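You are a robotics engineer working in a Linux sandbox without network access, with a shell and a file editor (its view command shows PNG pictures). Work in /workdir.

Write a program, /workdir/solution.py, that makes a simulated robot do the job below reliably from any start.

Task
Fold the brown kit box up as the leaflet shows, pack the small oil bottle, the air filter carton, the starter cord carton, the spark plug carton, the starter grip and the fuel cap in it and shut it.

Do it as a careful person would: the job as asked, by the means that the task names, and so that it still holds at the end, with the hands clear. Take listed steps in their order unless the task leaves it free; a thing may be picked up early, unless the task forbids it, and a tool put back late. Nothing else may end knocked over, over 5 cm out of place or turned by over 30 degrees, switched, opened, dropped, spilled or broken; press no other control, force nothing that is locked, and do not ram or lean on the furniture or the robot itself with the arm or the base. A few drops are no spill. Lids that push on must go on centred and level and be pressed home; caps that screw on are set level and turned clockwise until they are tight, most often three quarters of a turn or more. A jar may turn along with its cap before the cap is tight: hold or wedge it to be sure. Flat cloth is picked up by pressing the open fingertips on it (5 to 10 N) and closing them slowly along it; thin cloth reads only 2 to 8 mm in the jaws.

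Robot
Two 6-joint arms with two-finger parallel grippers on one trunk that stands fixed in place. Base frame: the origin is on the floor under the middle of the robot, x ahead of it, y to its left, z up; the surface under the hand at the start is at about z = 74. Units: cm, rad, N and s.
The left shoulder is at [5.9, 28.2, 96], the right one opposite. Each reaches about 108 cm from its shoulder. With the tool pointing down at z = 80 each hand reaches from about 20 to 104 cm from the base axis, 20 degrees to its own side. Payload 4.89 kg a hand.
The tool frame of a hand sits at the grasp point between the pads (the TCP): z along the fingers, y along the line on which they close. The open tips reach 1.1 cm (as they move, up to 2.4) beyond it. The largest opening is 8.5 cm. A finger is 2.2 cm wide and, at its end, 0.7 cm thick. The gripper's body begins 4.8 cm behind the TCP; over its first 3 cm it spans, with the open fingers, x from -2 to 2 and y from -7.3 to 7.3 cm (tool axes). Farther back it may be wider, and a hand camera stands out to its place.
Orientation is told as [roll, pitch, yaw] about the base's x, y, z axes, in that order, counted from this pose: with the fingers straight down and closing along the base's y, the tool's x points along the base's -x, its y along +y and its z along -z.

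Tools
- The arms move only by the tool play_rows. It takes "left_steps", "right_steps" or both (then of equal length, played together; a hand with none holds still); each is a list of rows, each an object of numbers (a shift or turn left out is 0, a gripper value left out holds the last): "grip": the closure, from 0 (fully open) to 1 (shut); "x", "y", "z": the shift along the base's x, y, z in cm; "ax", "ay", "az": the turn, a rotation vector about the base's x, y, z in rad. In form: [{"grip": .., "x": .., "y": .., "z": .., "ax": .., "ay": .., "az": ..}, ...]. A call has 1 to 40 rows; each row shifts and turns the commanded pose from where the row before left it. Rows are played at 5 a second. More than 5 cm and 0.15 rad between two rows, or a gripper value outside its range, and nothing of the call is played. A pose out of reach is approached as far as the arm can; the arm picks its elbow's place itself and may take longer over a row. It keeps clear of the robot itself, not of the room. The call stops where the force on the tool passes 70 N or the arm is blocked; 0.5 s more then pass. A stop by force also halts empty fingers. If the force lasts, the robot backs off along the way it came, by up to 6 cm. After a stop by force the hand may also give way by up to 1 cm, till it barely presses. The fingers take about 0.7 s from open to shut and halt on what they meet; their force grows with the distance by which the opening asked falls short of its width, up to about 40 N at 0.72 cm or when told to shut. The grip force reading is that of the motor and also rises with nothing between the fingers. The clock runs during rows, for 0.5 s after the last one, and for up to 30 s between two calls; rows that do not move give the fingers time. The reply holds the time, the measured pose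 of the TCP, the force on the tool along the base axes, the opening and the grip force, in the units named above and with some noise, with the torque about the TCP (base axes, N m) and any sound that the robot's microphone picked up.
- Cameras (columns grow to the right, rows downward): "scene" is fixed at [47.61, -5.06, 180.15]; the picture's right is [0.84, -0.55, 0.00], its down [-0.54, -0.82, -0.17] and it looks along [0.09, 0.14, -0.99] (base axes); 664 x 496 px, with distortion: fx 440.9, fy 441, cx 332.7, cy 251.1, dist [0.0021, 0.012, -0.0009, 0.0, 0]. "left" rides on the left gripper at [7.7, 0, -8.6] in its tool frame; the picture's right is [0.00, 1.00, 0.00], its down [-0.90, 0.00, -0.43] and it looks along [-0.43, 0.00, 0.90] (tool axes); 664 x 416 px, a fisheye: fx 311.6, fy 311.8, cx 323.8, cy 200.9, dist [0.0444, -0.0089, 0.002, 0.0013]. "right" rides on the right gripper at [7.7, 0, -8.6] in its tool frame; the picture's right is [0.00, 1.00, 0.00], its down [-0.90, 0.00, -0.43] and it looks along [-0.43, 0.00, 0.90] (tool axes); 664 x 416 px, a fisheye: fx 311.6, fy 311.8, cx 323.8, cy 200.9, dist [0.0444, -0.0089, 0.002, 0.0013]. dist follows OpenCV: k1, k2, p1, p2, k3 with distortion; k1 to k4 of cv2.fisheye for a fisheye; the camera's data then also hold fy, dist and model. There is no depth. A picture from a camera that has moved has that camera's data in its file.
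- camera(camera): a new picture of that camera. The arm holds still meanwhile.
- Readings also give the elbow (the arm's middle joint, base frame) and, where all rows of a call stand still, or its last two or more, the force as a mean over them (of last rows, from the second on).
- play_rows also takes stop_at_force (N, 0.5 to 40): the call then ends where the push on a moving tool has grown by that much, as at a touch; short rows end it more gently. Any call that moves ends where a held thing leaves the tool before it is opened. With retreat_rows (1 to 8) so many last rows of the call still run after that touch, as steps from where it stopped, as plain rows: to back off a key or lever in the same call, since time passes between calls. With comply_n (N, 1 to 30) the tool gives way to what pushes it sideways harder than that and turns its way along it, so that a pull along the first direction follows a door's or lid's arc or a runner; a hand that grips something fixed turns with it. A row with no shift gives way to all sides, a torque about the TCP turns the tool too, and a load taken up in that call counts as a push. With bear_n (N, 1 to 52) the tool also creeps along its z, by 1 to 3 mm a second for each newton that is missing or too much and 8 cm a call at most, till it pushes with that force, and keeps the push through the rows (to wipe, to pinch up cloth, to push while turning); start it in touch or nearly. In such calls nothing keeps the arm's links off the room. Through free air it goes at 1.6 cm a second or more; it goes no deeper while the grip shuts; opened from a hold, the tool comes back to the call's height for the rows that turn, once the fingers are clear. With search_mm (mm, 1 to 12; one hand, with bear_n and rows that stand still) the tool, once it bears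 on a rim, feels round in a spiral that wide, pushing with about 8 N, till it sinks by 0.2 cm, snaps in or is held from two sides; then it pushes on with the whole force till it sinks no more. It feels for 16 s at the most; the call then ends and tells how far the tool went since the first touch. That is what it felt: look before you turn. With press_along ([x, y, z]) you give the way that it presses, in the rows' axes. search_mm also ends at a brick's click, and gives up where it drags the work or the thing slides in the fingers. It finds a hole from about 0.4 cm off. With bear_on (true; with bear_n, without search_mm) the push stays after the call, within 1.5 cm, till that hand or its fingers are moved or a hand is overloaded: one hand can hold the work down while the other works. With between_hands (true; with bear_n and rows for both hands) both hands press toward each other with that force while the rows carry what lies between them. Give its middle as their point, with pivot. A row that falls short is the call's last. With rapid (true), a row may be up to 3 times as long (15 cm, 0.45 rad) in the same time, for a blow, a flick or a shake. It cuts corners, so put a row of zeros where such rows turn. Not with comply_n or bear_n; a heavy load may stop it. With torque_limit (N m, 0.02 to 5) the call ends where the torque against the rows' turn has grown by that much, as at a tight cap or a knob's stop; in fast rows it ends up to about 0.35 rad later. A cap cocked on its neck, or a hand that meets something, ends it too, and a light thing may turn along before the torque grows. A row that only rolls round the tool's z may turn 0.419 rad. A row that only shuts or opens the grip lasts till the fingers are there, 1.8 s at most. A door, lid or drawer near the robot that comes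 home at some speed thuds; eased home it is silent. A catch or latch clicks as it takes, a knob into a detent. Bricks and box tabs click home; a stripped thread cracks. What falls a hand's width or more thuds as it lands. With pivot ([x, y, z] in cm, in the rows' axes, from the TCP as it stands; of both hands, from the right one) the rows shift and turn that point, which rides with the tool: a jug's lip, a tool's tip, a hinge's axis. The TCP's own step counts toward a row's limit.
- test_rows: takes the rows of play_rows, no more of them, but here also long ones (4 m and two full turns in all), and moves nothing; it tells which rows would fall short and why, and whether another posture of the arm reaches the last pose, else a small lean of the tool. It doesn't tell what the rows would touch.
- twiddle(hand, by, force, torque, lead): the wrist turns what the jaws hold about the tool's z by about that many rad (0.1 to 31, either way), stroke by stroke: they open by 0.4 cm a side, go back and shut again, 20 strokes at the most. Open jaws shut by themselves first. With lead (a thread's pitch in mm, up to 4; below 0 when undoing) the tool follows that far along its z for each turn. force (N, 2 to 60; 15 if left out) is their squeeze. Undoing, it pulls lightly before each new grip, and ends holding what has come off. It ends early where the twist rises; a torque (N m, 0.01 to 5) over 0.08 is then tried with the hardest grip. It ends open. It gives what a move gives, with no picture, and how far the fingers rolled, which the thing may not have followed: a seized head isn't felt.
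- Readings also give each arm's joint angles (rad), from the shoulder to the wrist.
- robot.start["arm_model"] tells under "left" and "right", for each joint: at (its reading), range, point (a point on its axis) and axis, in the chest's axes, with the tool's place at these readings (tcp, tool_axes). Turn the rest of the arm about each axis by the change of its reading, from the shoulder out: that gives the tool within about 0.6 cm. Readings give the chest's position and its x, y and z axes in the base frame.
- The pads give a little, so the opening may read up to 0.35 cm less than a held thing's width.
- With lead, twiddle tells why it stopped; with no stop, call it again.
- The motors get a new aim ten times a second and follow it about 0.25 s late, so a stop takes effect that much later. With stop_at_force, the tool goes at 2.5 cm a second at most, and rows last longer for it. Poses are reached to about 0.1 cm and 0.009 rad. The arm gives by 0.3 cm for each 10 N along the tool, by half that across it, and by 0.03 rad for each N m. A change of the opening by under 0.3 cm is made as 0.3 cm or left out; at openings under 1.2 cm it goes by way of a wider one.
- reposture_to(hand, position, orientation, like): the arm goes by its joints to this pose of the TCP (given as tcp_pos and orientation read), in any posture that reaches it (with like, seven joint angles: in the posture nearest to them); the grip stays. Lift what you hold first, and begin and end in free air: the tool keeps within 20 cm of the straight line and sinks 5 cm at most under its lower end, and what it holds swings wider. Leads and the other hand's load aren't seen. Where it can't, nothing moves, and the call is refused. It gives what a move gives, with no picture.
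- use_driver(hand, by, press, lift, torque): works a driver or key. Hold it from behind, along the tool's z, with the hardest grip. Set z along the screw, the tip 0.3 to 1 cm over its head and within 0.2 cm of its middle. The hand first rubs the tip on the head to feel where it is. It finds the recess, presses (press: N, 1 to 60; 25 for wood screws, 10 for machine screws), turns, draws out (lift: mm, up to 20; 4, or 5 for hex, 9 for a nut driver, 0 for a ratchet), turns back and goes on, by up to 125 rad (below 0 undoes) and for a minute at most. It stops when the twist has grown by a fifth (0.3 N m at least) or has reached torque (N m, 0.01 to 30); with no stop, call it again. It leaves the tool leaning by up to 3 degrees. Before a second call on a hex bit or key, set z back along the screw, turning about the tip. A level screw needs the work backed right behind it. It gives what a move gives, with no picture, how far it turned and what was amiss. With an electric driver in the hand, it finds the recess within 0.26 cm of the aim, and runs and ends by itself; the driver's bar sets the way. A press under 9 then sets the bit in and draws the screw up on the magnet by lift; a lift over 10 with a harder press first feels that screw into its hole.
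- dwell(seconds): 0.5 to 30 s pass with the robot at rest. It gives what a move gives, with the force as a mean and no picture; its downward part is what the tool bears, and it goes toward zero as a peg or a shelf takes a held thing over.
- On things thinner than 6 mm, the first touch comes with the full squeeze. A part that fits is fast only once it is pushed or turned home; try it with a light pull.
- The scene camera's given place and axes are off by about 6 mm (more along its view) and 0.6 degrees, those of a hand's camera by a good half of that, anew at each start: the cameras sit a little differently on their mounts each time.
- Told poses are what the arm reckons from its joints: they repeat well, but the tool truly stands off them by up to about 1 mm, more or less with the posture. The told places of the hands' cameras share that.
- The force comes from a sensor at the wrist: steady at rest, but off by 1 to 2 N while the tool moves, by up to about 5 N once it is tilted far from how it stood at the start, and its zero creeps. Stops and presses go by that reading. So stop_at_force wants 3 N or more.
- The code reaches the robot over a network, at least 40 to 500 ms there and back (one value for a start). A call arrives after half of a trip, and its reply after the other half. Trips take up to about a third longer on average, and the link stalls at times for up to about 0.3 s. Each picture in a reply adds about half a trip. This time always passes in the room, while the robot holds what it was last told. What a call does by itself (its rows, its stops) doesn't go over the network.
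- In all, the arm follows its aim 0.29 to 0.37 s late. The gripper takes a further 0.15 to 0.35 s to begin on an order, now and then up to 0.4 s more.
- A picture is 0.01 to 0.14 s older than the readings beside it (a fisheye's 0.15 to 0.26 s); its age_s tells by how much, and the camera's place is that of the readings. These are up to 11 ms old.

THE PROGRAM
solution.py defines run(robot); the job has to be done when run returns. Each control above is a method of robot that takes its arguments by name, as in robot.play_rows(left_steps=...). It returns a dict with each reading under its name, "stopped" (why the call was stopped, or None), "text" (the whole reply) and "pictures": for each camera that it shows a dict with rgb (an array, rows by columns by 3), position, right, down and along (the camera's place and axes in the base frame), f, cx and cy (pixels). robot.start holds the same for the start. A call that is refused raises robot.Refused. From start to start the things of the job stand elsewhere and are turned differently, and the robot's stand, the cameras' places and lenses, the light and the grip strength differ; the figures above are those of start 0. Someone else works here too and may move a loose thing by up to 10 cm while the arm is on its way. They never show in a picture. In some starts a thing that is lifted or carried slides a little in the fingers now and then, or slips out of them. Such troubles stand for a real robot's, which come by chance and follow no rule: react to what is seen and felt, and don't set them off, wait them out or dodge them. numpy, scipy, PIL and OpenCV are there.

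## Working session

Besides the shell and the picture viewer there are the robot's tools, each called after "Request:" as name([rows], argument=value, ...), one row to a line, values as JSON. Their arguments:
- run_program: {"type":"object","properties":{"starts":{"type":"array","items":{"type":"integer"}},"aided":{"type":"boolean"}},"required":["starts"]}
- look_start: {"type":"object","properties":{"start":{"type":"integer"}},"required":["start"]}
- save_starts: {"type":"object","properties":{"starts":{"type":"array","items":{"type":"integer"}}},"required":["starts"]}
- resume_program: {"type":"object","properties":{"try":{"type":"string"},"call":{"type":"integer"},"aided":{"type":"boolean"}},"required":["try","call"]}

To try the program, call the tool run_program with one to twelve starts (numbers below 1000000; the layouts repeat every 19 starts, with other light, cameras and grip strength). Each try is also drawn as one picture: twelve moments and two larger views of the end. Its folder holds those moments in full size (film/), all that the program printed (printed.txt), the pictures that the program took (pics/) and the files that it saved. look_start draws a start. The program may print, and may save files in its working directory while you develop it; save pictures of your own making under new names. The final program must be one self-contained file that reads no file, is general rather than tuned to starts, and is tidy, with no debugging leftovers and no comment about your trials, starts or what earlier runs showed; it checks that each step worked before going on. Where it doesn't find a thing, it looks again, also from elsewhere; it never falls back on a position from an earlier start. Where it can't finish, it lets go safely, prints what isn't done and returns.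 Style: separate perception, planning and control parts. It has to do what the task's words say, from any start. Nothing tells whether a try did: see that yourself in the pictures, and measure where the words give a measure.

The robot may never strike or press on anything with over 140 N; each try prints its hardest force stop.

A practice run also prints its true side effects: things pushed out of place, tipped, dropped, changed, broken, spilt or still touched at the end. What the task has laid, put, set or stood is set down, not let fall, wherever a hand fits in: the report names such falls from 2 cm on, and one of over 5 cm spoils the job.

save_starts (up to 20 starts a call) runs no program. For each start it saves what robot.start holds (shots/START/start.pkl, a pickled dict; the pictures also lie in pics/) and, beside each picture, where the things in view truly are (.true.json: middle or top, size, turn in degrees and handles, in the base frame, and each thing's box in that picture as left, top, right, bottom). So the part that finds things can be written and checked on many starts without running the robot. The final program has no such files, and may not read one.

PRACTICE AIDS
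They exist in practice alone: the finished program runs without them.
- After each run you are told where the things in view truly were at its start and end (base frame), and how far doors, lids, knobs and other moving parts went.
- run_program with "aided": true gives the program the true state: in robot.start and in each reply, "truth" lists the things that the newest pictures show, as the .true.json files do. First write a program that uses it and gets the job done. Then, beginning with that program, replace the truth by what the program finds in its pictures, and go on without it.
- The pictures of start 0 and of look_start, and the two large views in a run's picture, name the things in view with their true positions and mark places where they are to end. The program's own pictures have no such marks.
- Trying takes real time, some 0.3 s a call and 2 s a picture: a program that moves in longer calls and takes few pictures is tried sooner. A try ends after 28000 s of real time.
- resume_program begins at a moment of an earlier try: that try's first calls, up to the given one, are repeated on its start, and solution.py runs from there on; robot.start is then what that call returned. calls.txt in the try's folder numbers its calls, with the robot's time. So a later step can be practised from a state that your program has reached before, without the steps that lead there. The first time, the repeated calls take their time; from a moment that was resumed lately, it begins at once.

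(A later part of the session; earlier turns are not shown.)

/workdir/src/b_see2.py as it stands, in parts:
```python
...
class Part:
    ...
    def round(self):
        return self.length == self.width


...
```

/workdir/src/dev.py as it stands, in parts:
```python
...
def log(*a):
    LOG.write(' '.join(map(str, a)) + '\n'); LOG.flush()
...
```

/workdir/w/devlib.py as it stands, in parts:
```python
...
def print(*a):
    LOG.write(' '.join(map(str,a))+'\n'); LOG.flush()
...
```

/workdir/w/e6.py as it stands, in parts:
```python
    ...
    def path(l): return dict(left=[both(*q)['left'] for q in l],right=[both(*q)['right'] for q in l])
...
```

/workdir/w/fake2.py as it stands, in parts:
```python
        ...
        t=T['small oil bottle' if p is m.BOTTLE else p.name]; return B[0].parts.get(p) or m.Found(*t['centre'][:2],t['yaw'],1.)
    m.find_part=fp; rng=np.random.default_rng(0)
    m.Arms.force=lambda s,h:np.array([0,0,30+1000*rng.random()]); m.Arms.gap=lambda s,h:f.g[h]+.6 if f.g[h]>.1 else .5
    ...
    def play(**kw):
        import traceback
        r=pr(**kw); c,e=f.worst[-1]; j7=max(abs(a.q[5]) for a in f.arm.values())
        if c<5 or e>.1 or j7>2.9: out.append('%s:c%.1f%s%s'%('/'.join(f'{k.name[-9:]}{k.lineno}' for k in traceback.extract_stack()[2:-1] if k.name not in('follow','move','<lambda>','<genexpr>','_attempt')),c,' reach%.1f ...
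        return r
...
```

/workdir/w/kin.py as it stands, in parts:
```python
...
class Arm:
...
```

```bash
cd /workdir && PATCH='
ik0=Arm.ik
def ik(s,T,ik0=ik0):
    q=s.q.copy(); e=ik0(s,T)
    if e>.1 and not getattr(s,"bad",0): print(s.h,e,np.round(T[:3,3],1),np.round(T[:3,2],2),np.round(T[:3,0],2),np.round(q,2),np.round(s.q,2))
    s.bad=e>.1; return e
Arm.ik=ik' python w/fake2.py 16 | cut -c1-250; python -c "
import sys; sys.path.insert(0,'w')
from kin import *
print(Arm('left').rng,Arm('left').P,Arm('left').A.round(2),Arm('left').T0.round(2))"
```

```text
left 6.0965108920063935 [81.2 -5.5 91.8] [-0.07 -0.   -1.  ] [ 0.  1. -0.] [ 0.4   1.25  0.24  1.42  1.54 -1.17] [ 0.4   1.35  0.03  1.22  1.54 -1.17]
right 25.430880824043054 [ 93.4 -27.9 103.4] [ 0. -0. -1.] [-0.87 -0.5  -0.  ] [ 0.01  0.96  0.42  1.38  1.57 -0.52] [ 0.01  1.31  0.03  0.97  1.57 -0.52]
right 17.38199966639801 [ 93.4 -27.9 100.4] [ 0. -0. -1.] [-0.87 -0.5  -0.  ] [ 0.01  1.22  0.05  1.28  1.57 -0.52] [ 0.01  1.23  0.03  1.17  1.57 -0.52]
16 calls 213 t 526 ['old_sides1332/lift_edge1312:c4.7', 'old_sides1332/lift_edge1313:c4.7', 'old_sides1332/lift_edge1315:c4.7', 'old_sides1333/fold_over1323:c7.8 reach6.1', 'old_front1367:c3.2', 'old_front1367:c4.7', 'old_front1372:c4.0', 'pack1178/_
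[[-2.96706  2.96706]
 [-1.65806  1.95477]
 [ 0.03491  2.86234]
 [-1.15192  4.76475]
 [-2.96706  2.96706]
 [-3.05433  3.05433]] [[  6.    42.    96.  ]
 [  5.88  28.2   96.  ]
 [ 22.02  41.16 135.36]
 [ 59.15  40.85 122.79]
 [ 59.04  28.15 122.79]
 [ 69.04  28.06 112.79]] [[ 0.    0.   -1.  ]
 [ 0.01  1.    0.  ]
 [ 0.01  1.    0.  ]
 [-0.01 -1.    0.  ]
 [ 1.   -0.01  0.  ]
 [ 0.    0.    1.  ]] [[-1.   -0.    0.   69.04]
 [-0.    1.   -0.   28.05]
 [ 0.   -0.   -1.   98.59]
 [ 0.    0.    0.    1.  ]]
```

```bash
cd /workdir && sed -i 's/m.find_part=fp;/m.find_part=fp; m.Arms.GIVE=0;/; s/if c<5 or/if c<float(os.environ.get("C",4.5)) or/' w/fake2.py && python w/fake2.py 4 15 16 9 | cut -c1-900
```

```text
4 calls 224 t 550 ['old_front1367:c3.4', 'The box is folded, packed and shut.']
15 calls 202 t 507 ['old_front1367:c3.4', 'The box is folded, packed and shut.']
16 calls 213 t 524 ['old_front1367:c3.4', 'The box is folded, packed and shut.']
9 calls 213 t 526 ['old_front1367:c3.4', 'The box is folded, packed and shut.']
```

```bash
cd /workdir && sed -n 1367p solution.py; (python w/fake2.py 0 1 2 3 5 6 7 8 > /tmp/f1 2>&1 &) ; python w/fake2.py 10 11 12 13 14 17 18 | cut -c1-300; sleep 4; cut -c1-300 /tmp/f1; C=6 python w/fake2.py 4
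```

```text
        bench.move({hand: plan_roll()})
10 calls 213 t 522 ['old_front1367:c3.4', 'The box is folded, packed and shut.']
11 calls 224 t 553 ['old_front1367:c3.4', 'The box is folded, packed and shut.']
12 calls 213 t 525 ['old_front1367:c3.4', 'The box is folded, packed and shut.']
13 calls 191 t 482 ['old_front1367:c3.4', 'The box is folded, packed and shut.']
14 calls 202 t 507 ['old_front1367:c3.4', 'The box is folded, packed and shut.']
17 calls 213 t 523 ['old_front1367:c3.4', 'The box is folded, packed and shut.']
18 calls 191 t 485 ['old_front1367:c3.4', 'The box is folded, packed and shut.']
0 calls 213 t 526 ['old_front1367:c3.4', 'The box is folded, packed and shut.']
1 calls 202 t 506 ['old_front1367:c3.4', 'The box is folded, packed and shut.']
2 calls 202 t 506 ['old_front1367:c3.4', 'The box is folded, packed and shut.']
3 calls 191 t 479 ['old_front1367:c3.4', 'The box is folded, packed and shut.']
5 calls 191 t 484 ['old_front1367:c3.4', 'The box is folded, packed and shut.']
6 calls 202 t 501 ['old_front1367:c3.4', 'The box is folded, packed and shut.']
7 calls 224 t 541 ['old_front1367:c3.4', 'The box is folded, packed and shut.']
8 calls 213 t 521 ['old_front1367:c3.4', 'The box is folded, packed and shut.']
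4 calls 224 t 550 ['old_sides1332/lift_edge1312:c4.7', 'old_sides1332/lift_edge1313:c4.7', 'old_sides1332/lift_edge1315:c4.7', 'old_sides1332/lift_edge1317:c5.5', 'old_sides1332/lift_edge1312:c5.5', 'old_sides1332/lift_edge1313:c5.5', 'old_sides1332/lift_edge1315:c4.7', 'old_sides1332/lift_edge1317:c5.5', 'old_front1367:c3.4', 'old_front1367:c5.3', 'old_front1372:c4.6', 'old_front1377/look1122:c5.2', 'rease_lid1390/lift_edge1312:c5.3', 'rease_lid1390/lift_edge1313:c5.3', 'rease_lid1390/lift_edge1315:c4.9', 'rease_lid1390/lift_edge1317:c5.4', 'rease_lid1390/lift_edge1312:c5.3', 'rease_lid1390/lift_edge1313:c5.3', 'rease_lid1390/lift_edge1315:c4.9', 'rease_lid1390/lift_edge1317:c5.4', 'rease_lid1394/lift_edge1315:c5.5', 'raise_lid1404:c5.5', 'shut_lid1415:c5.4', 'shut_lid1417:c5.1', 'shut_lid1417:c4.8', 'shut_lid1417:c4.6', 'shut_lid1418:c5.3', 'shut_lid1420:c5.1', 'The box is folded, packed and shut.']
```

Request:
run_program(starts=[0,6,7,9], aided=true)

```text
start 0: the program ran to its end; ended at 282 s after 108 calls; force stops 0; side effects: kit box is still touched; picture: runs/041_start0/film.png
truly, at the start (base frame, cm): brown kit box middle [68.6, 5.3, 74.1], turned -144.0 degrees; small oil bottle middle [61.6, -22.2, 75.0], turned 160.0 degrees; brown kit box inside top [68.7, 5.2, 74.3], turned -144.0 degrees; air filter carton middle [68.3, 42.8, 75.0], turned -172.0 degrees; starter cord carton middle [58.7, 36.1, 75.0], turned 86.0 degrees; spark plug carton middle [75.8, 30.7, 75.1], turned 69.0 degrees; starter grip middle [61.5, -40.6, 74.9], turned 167.0 degrees; fuel cap middle [52.4, -13.2, 75.0], turned -36.0 degrees; brown kit box left front ear middle [72.8, 21.8, 74.1], turned to -0.0 degrees (shut 90.0, open 0.0); brown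 kit box right back ear middle [64.2, -11.1, 74.1], turned to 0.0 degrees (shut 90.0, open 0.0); brown kit box right lid wing middle [71.3, -19.0, 74.1], turned to 0.0 degrees (shut 90.0, open 0.0); brown kit box inner wall middle [58.8, 18.5, 74.1], turned to -0.0 degrees (shut 90.0, open 0.0); brown kit box wall top middle [60.5, 16.3, 74.1], turned to -0.0 degrees (shut 90.0, open 0.0); brown kit box right side middle [57.9, -2.5, 74.1], turned to 0.0 degrees (shut 90.0, open 0.0); brown kit box front wall middle [62.2, 13.9, 74.1], turned to -0.0 degrees (shut 90.0, open 0.0); brown kit box left side middle [79.2, 13.1, 74.1], turned to 0.0 degrees (shut 90.0, open 0.0)
truly, at the end (base frame, cm): brown kit box middle [64.5, 7.1, 74.1], turned -179.0 degrees; small oil bottle middle [70.4, -36.2, 75.0], turned 160.0 degrees; brown kit box inside top [64.5, 6.9, 74.3], turned -179.0 degrees; air filter carton middle [68.3, 42.8, 75.0], turned -172.0 degrees; starter cord carton middle [58.7, 36.1, 75.0], turned 86.0 degrees; spark plug carton middle [75.8, 30.7, 75.1], turned 69.0 degrees; starter grip middle [61.5, -40.6, 74.9], turned 167.0 degrees; fuel cap middle [56.2, -49.1, 75.1], turned -36.0 degrees; brown kit box back wall middle [64.7, -3.7, 74.2], turned to 0.1 degrees (shut 90.0, open 0.0); brown kit box left back ear middle [72.6, -0.8, 76.9], turned to 86.0 degrees (shut 90.0, open 0.0); brown kit box right back ear middle [56.4, -1.1, 77.1], turned to 85.6 degrees (shut 90.0, open 0.0); brown kit box left side middle [75.4, 7.3, 76.7], turned to 85.3 degrees (shut 90.0, open 0.0); brown kit box right side middle [53.4, 6.9, 76.7], turned to 80.8 degrees (shut 90.0, open 0.0); brown kit box front wall middle [64.3, 16.9, 76.1], turned to 49.1 degrees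 (shut 90.0, open 0.0); brown kit box inner wall middle [64.3, 16.6, 80.3], turned to 44.2 degrees (shut 90.0, open 0.0); brown kit box left front ear middle [72.3, 15.2, 76.9], turned to 85.9 degrees (shut 90.0, open 0.0)
truly, parts that move: brown kit box left front ear turns from 90 (shut) to 0 (open) degrees: -0 at the start, -35.9 to 94.9 on the way, 85.9 at the end; brown kit box right back ear turns from 90 (shut) to 0 (open) degrees: 0 at the start, -52.8 to 86.5 on the way, 85.6 at the end; brown kit box right lid wing turns from 90 (shut) to 0 (open) degrees: 0 at the start, 0 to 0.2 on the way, 0.2 at the end; brown kit box inner wall turns from 90 (shut) to 0 (open) degrees: -0 at the start, -0 to 80.9 on the way, 44.2 at the end; brown kit box wall top turns from 90 (shut) to 0 (open) degrees: -0 at the start, -0.2 to 76 on the way, 59.9 at the end; brown kit box right side turns from 90 (shut) to 0 (open) degrees: 0 at the start, 0 to 153.2 on the way, 80.8 at the end; brown kit box front wall turns from 90 (shut) to 0 (open) degrees: -0 at the start, -0.1 to 87.7 on the way, 49.1 at the end; brown kit box left side turns from 90 (shut) to 0 (open) degrees: 0 at the start, 0 to 148.9 on the way, 85.3 at the end
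Stopped because the front wall is not locked. Not done: folding the front wall, packing, creasing the wings and the flap, raising the lid, shutting the lid.

start 6: the program ran to its end; ended at 47 s after 22 calls; force stops 0; side effects: none; picture: runs/041_start6/film.png
truly, at the start (base frame, cm): brown kit box middle [59.8, -9.1, 74.1], turned -8.0 degrees; small oil bottle middle [52.9, -35.0, 75.0], turned -68.0 degrees; brown kit box inside top [59.9, -9.0, 74.3], turned -8.0 degrees; air filter carton middle [45.6, 30.6, 75.0], turned -67.0 degrees; starter cord carton middle [54.8, 41.4, 75.0], turned -17.0 degrees; spark plug carton middle [62.0, 31.6, 75.1], turned 65.0 degrees; starter grip middle [62.6, -43.1, 74.9], turned 172.0 degrees; fuel cap middle [77.9, -29.3, 75.0], turned -168.0 degrees; brown kit box wall top middle [58.0, -22.6, 74.1], turned to -0.0 degrees (shut 90.0, open 0.0); brown kit box front wall middle [58.4, -19.8, 74.1], turned to -0.0 degrees (shut 90.0, open 0.0); brown kit box inner wall middle [57.6, -25.4, 74.1], turned to -0.0 degrees (shut 90.0, open 0.0); brown kit box right front ear middle [71.5, -21.6, 74.1], turned to -0.0 degrees (shut 90.0, open 0.0); brown kit box lid flap middle [64.0, 21.3, 74.1], turned to 0.0 degrees (shut 90.0, open 0.0); brown kit box left front ear middle [45.3, -18.0, 74.1], turned to -0.0 degrees (shut 90.0, open 0.0); brown kit box left lid wing middle [50.6, 13.6, 74.1], turned to 0.0 degrees (shut 90.0, open 0.0); brown kit box lid middle [62.6, 11.6, 74.1], turned to 0.0 degrees (shut 90.0, open 0.0)
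truly, at the end (base frame, cm): brown kit box middle [59.8, -9.1, 74.1], turned -8.0 degrees; small oil bottle middle [53.7, -43.6, 75.0], turned -71.0 degrees; brown kit box inside top [59.9, -9.0, 74.3], turned -8.0 degrees; air filter carton middle [45.6, 30.6, 75.0], turned -67.0 degrees; starter cord carton middle [54.8, 41.4, 75.0], turned -17.0 degrees; spark plug carton middle [62.0, 31.6, 75.1], turned 65.0 degrees; starter grip middle [62.6, -43.1, 74.9], turned 172.0 degrees; fuel cap middle [77.9, -29.3, 75.0], turned -168.0 degrees; brown kit box inner wall middle [57.6, -25.4, 74.1], turned to -0.0 degrees (shut 90.0, open 0.0); brown kit box wall top middle [58.0, -22.6, 74.1], turned to -0.0 degrees (shut 90.0, open 0.0); brown kit box front wall middle [58.4, -19.8, 74.1], turned to -0.0 degrees (shut 90.0, open 0.0); brown kit box right front ear middle [71.5, -21.6, 74.1], turned to -0.0 degrees (shut 90.0, open 0.0); brown kit box lid flap middle [64.0, 21.3, 74.1], turned to 0.0 degrees (shut 90.0, open 0.0); brown kit box left front ear middle [45.3, -18.0, 74.1], turned to -0.0 degrees (shut 90.0, open 0.0); brown kit box right side middle [72.9, -10.9, 74.1], turned to 0.0 degrees (shut 90.0, open 0.0); brown kit box lid middle [62.6, 11.6, 74.1], turned to 0.0 degrees (shut 90.0, open 0.0)
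truly, parts that move: brown kit box wall top turns from 90 (shut) to 0 (open) degrees: -0 at the start, -0 to -0 on the way, -0 at the end; brown kit box front wall turns from 90 (shut) to 0 (open) degrees: -0 at the start, -0 to -0 on the way, -0 at the end; brown kit box inner wall turns from 90 (shut) to 0 (open) degrees: -0 at the start, -0 to -0 on the way, -0 at the end; brown kit box right front ear turns from 90 (shut) to 0 (open) degrees: -0 at the start, -0 to -0 on the way, -0 at the end; brown kit box lid flap turns from 90 (shut) to 0 (open) degrees: 0 at the start, 0 to 0 on the way, 0 at the end; brown kit box left front ear turns from 90 (shut) to 0 (open) degrees: -0 at the start, -0 to -0 on the way, -0 at the end; brown kit box left lid wing turns from 90 (shut) to 0 (open) degrees: 0 at the start, 0 to 0 on the way, 0 at the end; brown kit box lid turns from 90 (shut) to 0 (open) degrees: 0 at the start, 0 to 0 on the way, 0 at the end
Stopped because right hand out of reach, approached as far as the arm can: row 9 (row 9: joint 6 at its end (1 is at the shoulder); short by 1.2 cm and 0.157 rad). Not done: making room, squaring the blank, folding the sides, folding the ears, folding the front wall, packing, creasing the wings and the flap, raising the lid, shutting the lid.

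start 7: the program ran to its end; ended at 365 s after 152 calls; force stops 0; side effects: none; picture: runs/041_start7/film.png
truly, at the start (base frame, cm): brown kit box middle [59.9, 16.8, 74.1], turned 160.0 degrees; small oil bottle middle [47.8, -20.8, 75.0], turned 26.0 degrees; brown kit box inside top [59.8, 16.7, 74.3], turned 160.0 degrees; air filter carton middle [45.1, 41.6, 75.0], turned 171.0 degrees; starter cord carton middle [64.2, 43.1, 75.0], turned 100.0 degrees; spark plug carton middle [63.1, 56.3, 75.1], turned 55.0 degrees; starter grip middle [50.8, -29.6, 74.9], turned 27.0 degrees; fuel cap middle [64.1, -21.2, 75.0], turned 122.0 degrees; brown kit box left lid wing middle [64.1, -7.3, 74.1], turned to 0.0 degrees (shut 90.0, open 0.0); brown kit box lid flap middle [49.5, -12.0, 74.1], turned to 0.0 degrees (shut 90.0, open 0.0); brown kit box lid middle [52.8, -2.9, 74.1], turned to 0.0 degrees (shut 90.0, open 0.0); brown kit box left back ear middle [68.7, 2.3, 74.1], turned to 0.0 degrees (shut 90.0, open 0.0); brown kit box inner wall middle [65.4, 32.3, 74.1], turned to -0.0 degrees (shut 90.0, open 0.0); brown kit box wall top middle [64.4, 29.7, 74.1], turned to -0.0 degrees (shut 90.0, open 0.0); brown kit box front wall middle [63.5, 26.9, 74.1], turned to -0.0 degrees (shut 90.0, open 0.0); brown kit box right front ear middle [51.0, 31.4, 74.1], turned to -0.0 degrees (shut 90.0, open 0.0)
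truly, at the end (base frame, cm): brown kit box middle [54.3, 8.9, 74.3], turned 179.0 degrees; small oil bottle middle [46.2, -39.3, 75.0], turned 36.0 degrees; brown kit box inside top [54.3, 8.7, 74.5], turned 179.0 degrees; air filter carton middle [45.1, 41.6, 75.0], turned 171.0 degrees; starter cord carton middle [64.2, 43.1, 75.0], turned 100.0 degrees; spark plug carton middle [63.1, 56.3, 75.1], turned 55.0 degrees; starter grip middle [55.2, -34.0, 74.9], turned 27.0 degrees; fuel cap middle [69.2, -27.9, 75.1], turned 122.0 degrees; brown kit box lid flap middle [54.0, -21.8, 74.2], turned to 0.0 degrees (shut 90.0, open 0.0); brown kit box right lid wing middle [41.9, -12.2, 74.2], turned to 0.4 degrees (shut 90.0, open 0.0); brown kit box wall top middle [54.4, 16.6, 79.6], turned to 86.5 degrees (shut 90.0, open 0.0); brown kit box lid middle [54.1, -12.0, 74.2], turned to 0.1 degrees (shut 90.0, open 0.0); brown kit box front wall middle [54.4, 17.0, 77.1], turned to 89.4 degrees (shut 90.0, open 0.0); brown kit box inner wall middle [54.4, 16.3, 77.1], turned to 92.7 degrees (shut 90.0, open 0.0); brown kit box left front ear middle [67.6, 18.8, 76.6], turned to -40.0 degrees (shut 90.0, open 0.0); short shank middle [53.8, -74.5, 82.7], turned -90.0 degrees
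truly, parts that move: brown kit box left lid wing turns from 90 (shut) to 0 (open) degrees: 0 at the start, 0 to 0.5 on the way, 0.4 at the end; brown kit box lid flap turns from 90 (shut) to 0 (open) degrees: 0 at the start, 0 to 0 on the way, 0 at the end; brown kit box lid turns from 90 (shut) to 0 (open) degrees: 0 at the start, -0.1 to 0.1 on the way, 0.1 at the end; brown kit box left back ear turns from 90 (shut) to 0 (open) degrees: 0 at the start, -62.3 to 87.4 on the way, 85.9 at the end; brown kit box inner wall turns from 90 (shut) to 0 (open) degrees: -0 at the start, -0 to 109.6 on the way, 92.7 at the end; brown kit box wall top turns from 90 (shut) to 0 (open) degrees: -0 at the start, -0 to 86.5 on the way, 86.5 at the end; brown kit box front wall turns from 90 (shut) to 0 (open) degrees: -0 at the start, -0 to 89.9 on the way, 89.4 at the end; brown kit box right front ear turns from 90 (shut) to 0 (open) degrees: -0 at the start, -53.4 to 89.6 on the way, 89.6 at the end
Stopped because the oil bottle could not be gripped. Not done: packing, creasing the wings and the flap, raising the lid, shutting the lid.

start 9: the program ran to its end; ended at 149 s after 54 calls; force stops 1, the hardest at 70 N; side effects: kit box is still touched; kit box right side is still touched; picture: runs/041_start9/film.png
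truly, at the start (base frame, cm): brown kit box middle [75.9, 3.4, 74.1], turned -169.0 degrees; small oil bottle middle [102.8, -32.1, 75.0], turned -74.0 degrees; brown kit box inside top [75.9, 3.2, 74.3], turned -169.0 degrees; air filter carton middle [67.9, 34.6, 75.0], turned -171.0 degrees; starter cord carton middle [94.5, 47.8, 75.0], turned 85.0 degrees; spark plug carton middle [79.7, 36.7, 75.1], turned 48.0 degrees; starter grip middle [63.6, -37.9, 74.9], turned 40.0 degrees; fuel cap middle [60.2, -19.4, 75.0], turned 80.0 degrees; brown kit box right lid wing middle [67.8, -19.7, 74.1], turned to 0.0 degrees (shut 90.0, open 0.0); brown kit box lid flap middle [81.5, -26.8, 74.1], turned to 0.0 degrees (shut 90.0, open 0.0); brown kit box right back ear middle [64.9, -9.5, 74.1], turned to 0.0 degrees (shut 90.0, open 0.0); brown kit box lid middle [79.7, -17.2, 74.1], turned to 0.0 degrees (shut 90.0, open 0.0); brown kit box back wall middle [77.9, -7.2, 74.1], turned to -0.0 degrees (shut 90.0, open 0.0); brown kit box inner wall middle [72.9, 19.5, 74.1], turned to -0.0 degrees (shut 90.0, open 0.0); brown kit box right side middle [62.9, 1.0, 74.1], turned to 0.0 degrees (shut 90.0, open 0.0); brown kit box wall top middle [73.4, 16.8, 74.1], turned to -0.0 degrees (shut 90.0, open 0.0)
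truly, at the end (base frame, cm): brown kit box middle [70.0, 4.1, 74.1], turned -180.0 degrees; small oil bottle middle [102.8, -32.1, 75.0], turned -74.0 degrees; brown kit box inside top [70.0, 3.9, 74.3], turned -180.0 degrees; air filter carton middle [67.9, 34.6, 75.0], turned -171.0 degrees; starter cord carton middle [94.5, 47.8, 75.0], turned 85.0 degrees; spark plug carton middle [79.7, 36.7, 75.1], turned 48.0 degrees; starter grip middle [63.6, -37.9, 74.9], turned 40.0 degrees; fuel cap middle [74.6, -38.0, 75.1], turned 80.0 degrees; brown kit box right back ear middle [59.9, -6.5, 76.7], turned to 9.9 degrees (shut 90.0, open 0.0); brown kit box front wall middle [70.0, 14.8, 74.2], turned to 0.4 degrees (shut 90.0, open 0.0); brown kit box right side middle [59.4, 4.1, 76.7], turned to 90.9 degrees (shut 90.0, open 0.0); brown kit box back wall middle [70.0, -6.6, 74.1], turned to -0.0 degrees (shut 90.0, open 0.0); brown kit box left side middle [80.8, 4.1, 76.7], turned to 86.3 degrees (shut 90.0, open 0.0); brown kit box wall top middle [70.0, 17.7, 74.2], turned to -0.2 degrees (shut 90.0, open 0.0); brown kit box left back ear middle [78.0, -3.9, 76.9], turned to 86.2 degrees (shut 90.0, open 0.0); brown kit box right lid wing middle [57.8, -17.2, 74.2], turned to 0.2 degrees (shut 90.0, open 0.0)
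truly, parts that move: brown kit box right lid wing turns from 90 (shut) to 0 (open) degrees: 0 at the start, 0 to 0.2 on the way, 0.2 at the end; brown kit box lid flap turns from 90 (shut) to 0 (open) degrees: 0 at the start, 0 to 0.3 on the way, 0.3 at the end; brown kit box right back ear turns from 90 (shut) to 0 (open) degrees: 0 at the start, -49 to 9.9 on the way, 9.9 at the end; brown kit box lid turns from 90 (shut) to 0 (open) degrees: 0 at the start, 0 to 0 on the way, 0 at the end; brown kit box back wall turns from 90 (shut) to 0 (open) degrees: -0 at the start, -0 to 0.1 on the way, -0 at the end; brown kit box inner wall turns from 90 (shut) to 0 (open) degrees: -0 at the start, -0 to 0.3 on the way, 0.3 at the end; brown kit box right side turns from 90 (shut) to 0 (open) degrees: 0 at the start, 0 to 152.2 on the way, 90.9 at the end; brown kit box wall top turns from 90 (shut) to 0 (open) degrees: -0 at the start, -0.3 to -0 on the way, -0.2 at the end
Stopped because stopped in row 20 (left hand): the force on the tool passed its limit at 70 N (the readings are from after the stop); the commanded pose is now the measured one. Not done: folding the ears, folding the front wall, packing, creasing the wings and the flap, raising the lid, shutting the lid.
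```

```bash
cd /workdir && cat > w/sum.sh <<'E'
# sh w/sum.sh RUN PATTERN WIDTH
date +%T; for d in /workdir/runs/$1_*; do echo "## $(basename $d)"; grep -E "${2:-^(==|>>)}" $d/log.txt | cut -c1-${3:-200}; done
E
sh w/sum.sh 041 '^==' 170
```

```text
09:43:38
## 041_start0
== survey call 0 t 0 
== clear_working_area call 10 t 13 err(0.0,-0.1,0.3) 
== square_blank call 34 t 64 err(0.0,-0.1,0.3) 
== fold_sides call 54 t 112 err(-0.1,-0.0,0.0) 
== fold_ears call 72 t 167 err(0.3,-0.0,0.1) lfe=-15 rbe=-24 rs=87 ls=85 rfe=-24 lbe=-15
== fold_front call 86 t 217 err(-0.1,-0.0,0.4) lfe=86 rbe=86 rs=87 ls=83 rfe=-13 lbe=86
== FAIL fold_front Trouble('the front wall is not locked') lfe=86 rbe=86 iw=44 wt=60 rs=81 fw=49 ls=85 box=(64.5, 7.1, 74.1, -179.0, 0) rfe=-13 lbe=86
== END t 282 lfe=86 rbe=86 iw=44 wt=60 rs=81 fw=49 ls=85 box=(64.5, 7.1, 74.1, -179.0, 0) rfe=-13 lbe=86
== parts oil[-5.1, 43.4, 1.0] filt[-4.4, -35.6, 1.0] cord[5.3, -29.1, 1.0] plug[-11.7, -23.4, 1.1] star[3.8, 47.6, 0.9] fuel[9.3, 56.0, 1.1]
## 041_start6
== survey call 0 t 0 
== clear_working_area call 10 t 15 err(0.1,-0.1,0.2) 
== FAIL clear_working_area Trouble('right hand out of reach, approached as far as the arm can: row 9 (row 9: joint 6 at its end (1 is at the shoulder); short by 1.2 cm an
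== END t 46 box=(59.8, -9.1, 74.1, -8.0, 0)
== parts oil[1.2, -35.0, 1.0] filt[19.6, 37.3, 1.0] cord[12.0, 49.3, 1.0] plug[3.5, 40.6, 1.1] star[-7.5, -33.3, 0.9] fuel[-20.7, -17.5, 1.0]
## 041_start7
== survey call 0 t 0 
== clear_working_area call 10 t 15 err(0.1,-0.0,0.4) 
== square_blank call 63 t 116 err(0.1,-0.0,0.4) 
== fold_sides call 68 t 128 err(-0.0,-0.0,-0.4) 
== fold_ears call 86 t 186 err(0.2,0.1,-0.5) lbe=-30 rfe=-25 lfe=-30 ls=88 rs=87 rbe=-25
== fold_front call 100 t 238 err(-0.1,-0.0,0.2) lbe=86 rfe=87 lfe=-23 ls=88 rs=87 rbe=87
== pack call 115 t 295 err(-1.3,0.2,0.3) lbe=86 iw=93 wt=86 fw=89 rfe=90 lfe=-23 ls=76 rs=89 rbe=87 bw=1
== FAIL pack Trouble('the oil bottle could not be gripped') lbe=86 iw=93 wt=86 fw=89 rfe=90 box=(54.3, 8.9, 74.3, 179.0, 1) lfe=-40 ls=76 rs=89 rbe=87 bw=1
== END t 365 lbe=86 iw=93 wt=86 fw=89 rfe=90 box=(54.3, 8.9, 74.3, 179.0, 1) lfe=-40 ls=76 rs=89 rbe=87 bw=1
== parts oil[7.3, 48.3, 1.0] filt[9.8, -32.5, 1.0] cord[-9.3, -34.4, 1.0] plug[-8.0, -47.5, 1.1] star[-1.6, 42.9, 0.9] fuel[-15.5, 36.5, 1.1]
## 041_start9
== survey call 0 t 0 
== clear_working_area call 10 t 16 err(-0.0,0.0,-0.4) 
== square_blank call 22 t 48 err(-0.0,0.0,-0.4) 
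== fold_sides call 32 t 72 err(-0.0,-0.1,0.2) 
== fold_ears call 50 t 132 err(0.1,-0.0,0.2) rbe=-23 rs=87 rfe=-23 lfe=-20 ls=86 lbe=-20
== FAIL fold_ears Trouble('stopped in row 20 (left hand): the force on the tool passed its limit at 70 N (the readings are from after the stop); the commanded pose is now
== END t 148 rbe=10 rs=86 box=(69.9, 4.1, 74.1, 180.0, 0) rfe=-23 lfe=-20 ls=86 lbe=86
== parts oil[-32.9, 36.2, 1.0] filt[2.0, -30.5, 1.0] cord[-24.6, -43.7, 1.0] plug[-9.8, -32.6, 1.1] star[6.3, 42.0, 0.9] fuel[-4.7, 42.1, 1.1]
```

```bash
cd /workdir && awk '/== square_blank/,/== fold_front/' runs/041_start0/log.txt | grep -v "shot" | cut -c1-185; echo; tail -8 runs/041_start6/log.txt | cut -c1-200; echo; awk '/== pack/,0' runs/041_start7/log.txt | head -22| cut -c1-200
```

```text
== square_blank call 34 t 64 err(0.0,-0.1,0.3) 
#35  68s L(0.2,-9.1,1.5) F(1,-1,8) g8.6/1 R(0.2,23.0,1.5) F(1,-1,4) g8.5/2 
#36  73s L(-2.2,-11.2,1.4) F(1,0,8) g8.6/1 R(18.7,13.1,1.5) F(-3,1,5) g8.5/2 box=(65.4, 6.0, 74.1, -162.0, 0)
#37  77s L(-2.2,-11.3,28.1) F(0,0,-0) g8.5/0 R(14.6,11.8,28.1) F(0,-0,-0) g8.5/0 box=(65.4, 6.0, 74.2, -162.0, 0)
>> sharpen False err(1.4,-1.2,-18.0) [0.08]
>> sharpen True err(-0.0,-0.0,-0.1) [0.96]
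#40  82s L(0.1,-9.1,1.5) F(1,-1,6) g8.6/0 R(0.1,23.0,1.4) F(2,-1,6) g8.6/2 box=(65.4, 6.0, 74.1, -162.0, 0)
#41  86s L(-1.3,-9.8,1.5) F(3,-0,7) g8.6/1 R(9.6,20.2,1.5) F(-3,2,6) g8.5/2 box=(64.5, 6.4, 74.1, -171.0, 0)
#42  90s L(-1.3,-9.8,28.2) F(0,0,-1) g8.5/0 R(7.4,17.4,28.2) F(-0,0,-0) g8.5/0 box=(64.4, 6.4, 74.1, -171.0, 0)
>> sharpen False err(0.6,-0.4,-9.0) [0.17]
>> sharpen True err(-0.1,-0.0,0.3) [0.99]
#45  95s L(0.1,-9.1,1.5) F(1,-1,6) g8.6/1 R(0.1,23.0,1.4) F(1,0,6) g8.6/3 
#46  97s L(-0.7,-9.3,1.5) F(2,0,5) g8.6/1 R(4.9,22.2,1.5) F(-3,1,5) g8.5/2 box=(64.1, 6.5, 74.1, -175.0, 0)
#47  101s L(-0.9,-9.4,28.2) F(0,0,-0) g8.5/0 R(3.9,18.8,28.1) F(1,0,-1) g8.5/0 box=(64.1, 6.5, 74.2, -175.0, 0)
>> sharpen True err(0.0,-0.0,-0.6) [0.99]
#50  106s L(0.0,-9.1,1.5) F(1,-3,6) g8.6/1 R(0.2,23.0,1.4) F(1,0,6) g8.6/2 box=(64.1, 6.5, 74.1, -175.0, 0)
#51  107s L(-0.3,-9.3,1.5) F(3,1,7) g8.6/1 R(2.5,22.6,1.5) F(-4,1,6) g8.5/2 box=(63.8, 6.6, 74.1, -178.0, 0)
#52  112s L(-0.4,-9.3,28.2) F(-0,0,-0) g8.5/0 R(1.9,19.2,28.1) F(1,-0,-1) g8.5/0 
>> sharpen True err(-0.1,-0.0,0.0) [0.98]
== fold_sides call 54 t 112 err(-0.1,-0.0,0.0) 
#55  117s L(-0.2,-2.7,2.3) F(8,-1,32) g0.0/32 box=(63.9, 6.6, 74.1, -178.0, 0)
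#56  120s R(-0.0,19.5,28.1) F(0,0,0) g8.5/0 
>> sharpen True err(0.1,-0.0,0.1) [0.93]
#58  121s R(-0.0,6.8,11.7) F(-0,1,-0) g8.5/0 
#59  124s R(12.3,1.5,1.9) F(6,-0,2) g7.1/3 
#60  126s R(12.0,1.5,1.8) F(12,1,2) g7.2/7 box=(64.1, 6.6, 74.1, -178.0, 0)
#61  130s R(9.8,1.5,5.8) F(9,0,6) g7.2/6 rs=53 box=(64.2, 6.6, 74.1, -178.0, 0)
#62  131s R(12.9,1.5,4.4) F(-1,0,0) g7.0/0 rs=23
#63  140s R(7.4,3.0,4.4) F(3,0,10) g0.0/28 rs=153 rbe=-53 rfe=-53
#64  142s R(12.8,3.0,11.0) F(1,0,-1) g0.0/28 rs=87 rbe=-24 rfe=-24
#65  144s R(-0.1,6.7,11.6) F(-0,1,-1) g0.0/28 
#66  147s R(-12.5,1.5,1.9) F(-9,-1,-1) g7.2/4 
#67  149s R(-12.3,1.6,2.0) F(-14,-0,0) g7.2/6 ls=2 box=(64.1, 6.6, 74.1, -178.0, 0)
#68  152s R(-10.1,1.6,6.0) F(-8,1,3) g7.2/5 ls=55
#69  153s R(-13.2,1.5,4.2) F(0,1,-1) g7.1/0 ls=24
#70  162s R(-7.8,3.0,4.8) F(-3,2,11) g0.0/30 ls=149 lbe=-36 lfe=-36
#71  165s R(-12.9,3.0,11.0) F(-0,2,-2) g0.0/32 ls=85 lbe=-15 lfe=-15
#72  167s R(-0.0,8.7,13.7) F(-0,1,-1) g0.0/32 
== fold_ears call 72 t 167 err(0.3,-0.0,0.1) lfe=-15 rbe=-24 rs=87 ls=85 rfe=-24 lbe=-15
#73  170s R(-0.0,19.5,28.0) F(0,-0,-0) g8.5/0 
>> sharpen True err(0.1,-0.0,0.1) [0.86]
>> ears before [np.float64(0.43), np.float64(0.71)]
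#75  178s R(-10.2,5.6,10.0) F(0,-0,-0) g1.8/0 lbe=87
#76  186s R(10.1,5.5,10.0) F(-1,-0,-0) g1.7/0 rbe=86 rs=86 lbe=86 box=(64.3, 6.8, 74.1, -178.0, 0)
#77  189s R(-0.1,19.5,28.0) F(0,-0,-1) g8.5/0 box=(64.2, 6.8, 74.1, -178.0, 0)
>> sharpen True err(-0.0,-0.0,0.4) [0.94]
>> ears after [np.float64(0.0), np.float64(0.0)]
#79  193s L(-0.1,-16.2,18.5) F(0,0,0) g0.0/32 box=(64.1, 6.8, 74.2, -177.0, 0)
#80  196s R(-0.1,3.4,2.8) F(8,4,31) g0.0/30 box=(64.1, 6.8, 74.1, -177.0, 0)
#81  199s L(-0.1,-9.2,28.0) F(-0,-0,0) g8.5/0 box=(64.2, 6.8, 74.1, -177.0, 0)
>> sharpen True err(-0.1,-0.1,-0.4) [1.0]
>> ears before [np.float64(0.0), np.float64(0.71)]
#83  207s L(-10.3,-5.7,10.1) F(0,0,0) g1.7/0 lfe=87 ls=83
#84  214s L(9.9,-5.8,10.0) F(0,0,-0) g1.7/0 rfe=-13 rs=87 lfe=86 box=(64.3, 6.8, 74.1, -178.0, 0)
#85  217s L(-0.2,-9.2,28.0) F(0,0,-0) g8.5/0 
>> sharpen True err(-0.1,-0.0,0.4) [1.0]
>> ears after [np.float64(1.0), np.float64(0.0)]
== fold_front call 86 t 217 err(-0.1,-0.0,0.4) lfe=86 rbe=86 rs=87 ls=83 rfe=-13 lbe=86

#19  41s R(3.8,-26.1,12.9) F(1,-1,1) g8.5/0 
#20  shot right 
>> find oil bottle NONE (array([  1.32, -34.9 ,   1.  ]), -63, 0)
#21  44s L(4.9,51.1,24.0) F(0,-1,0) g8.5/0 R(3.8,-26.1,22.0) F(1,-1,-0) g8.5/0 
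#22  46s L(-0.9,41.2,30.4) F(1,-1,1) g8.5/0 R(-2.5,-20.0,27.6) F(1,-0,0) g8.5/0 !! right hand out of reach, approached as far as the arm can: row 9 (row 9: joint 6 at its end (1 is at the shoulder); s
== FAIL clear_working_area Trouble('right hand out of reach, approached as far as the arm can: row 9 (row 9: joint 6 at its end (1 is at the shoulder); short by 1.2 cm and 0.157 rad)') box=(59.8, -9.1
== END t 46 box=(59.8, -9.1, 74.1, -8.0, 0)
== parts oil[1.2, -35.0, 1.0] filt[19.6, 37.3, 1.0] cord[12.0, 49.3, 1.0] plug[3.5, 40.6, 1.1] star[-7.5, -33.3, 0.9] fuel[-20.7, -17.5, 1.0]

== pack call 115 t 295 err(-1.3,0.2,0.3) lbe=86 iw=93 wt=86 fw=89 rfe=90 lfe=-23 ls=76 rs=89 rbe=87 bw=1
#116  299s L(0.1,-9.0,28.0) F(1,0,-0) g8.5/0 R(-0.2,19.4,29.5) F(0,-0,0) g8.5/0 lfe=-40 box=(54.3, 8.9, 74.3, 179.0, 1)
#117  shot left 
#118  shot right 
>> sharpen False err(-1.4,0.2,0.3) [0.22, 0.52]
>> sharpen False err(1.6,-0.2,3.3) [0.37, 0.43]
#119  302s L(-3.4,-8.4,28.0) F(0,-0,-0) g8.5/0 R(-2.2,20.0,29.5) F(0,-0,0) g8.5/0 
#120  shot left 
#121  shot right 
>> sharpen False err(-1.4,0.2,0.3) [0.22, 0.52]
>> sharpen False err(1.6,-0.2,3.3) [0.38, 0.43]
#122  305s L(-0.3,-8.5,36.0) F(-0,-0,-1) g8.5/0 R(0.8,19.9,37.5) F(-0,0,0) g8.5/0 
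#123  shot left 
#124  shot right 
>> sharpen True err(-0.2,0.0,0.1) [0.98, 0.71]
#125  309s L(-1.4,-33.2,24.0) F(-0,-0,-0) g8.5/0 
#126  313s R(7.9,48.3,14.4) F(0,-1,1) g8.5/0 
#127  shot right 
>> find oil bottle 0.1,-0.0,0/0.96 (array([ 7.68, 47.98,  1.  ]), 36, 0)
#128  316s R(7.9,48.3,7.0) F(-0,-1,1) g5.2/0 
#129  319s R(8.0,48.3,4.4) F(0,-0,1) g5.2/0 
#130  322s R(8.0,48.3,4.5) F(0,-1,3) g2.9/0 
```

```bash
cd /workdir; ls; ls src w; wc -l src/*; cat w/mk.sh; cat w/sum.sh
```

```text
pics
runs
shots
solution.py
src
start0
w
src:
a_head.py
b_see.py
b_see2.py
c_plan.py
d_control.py
dev.py
e_job.py

w:
cam.py
data.py
devlib.py
e1.py
e2.py
e3.py
e4.py
e5.py
e6.py
e7.py
f1.py
f2.py
f3.py
f4.py
f5.py
fake.py
fake2.py
g1.py
g2.py
g3.py
h1.py
h2.py
kin.py
lay.py
leaf007.png
leaf009.png
leaf011.png
leaf013.png
leaf016.png
lg.sh
lib1.py
m1.png
m2.png
mk.sh
mont.py
off.py
p1.py
p2.py
p3.py
p4.py
r.png
rect.py
starts.txt
sum.sh
t.py
top.py
  134 src/a_head.py
  220 src/b_see.py
  196 src/b_see2.py
  379 src/c_plan.py
  100 src/d_control.py
  107 src/dev.py
  418 src/e_job.py
 1554 total
# sh w/mk.sh "RESUME" "UNTIL"
cd /workdir; cat src/a_head.py src/b_*.py src/c_plan.py src/d_control.py src/e_*.py src/dev.py > solution.py; echo "RESUME=${1:-None}; UNTIL='${2}'" >> solution.py
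# sh w/sum.sh RUN PATTERN WIDTH
date +%T; for d in /workdir/runs/$1_*; do echo "## $(basename $d)"; grep -E "${2:-^(==|>>)}" $d/log.txt | cut -c1-${3:-200}; done
```

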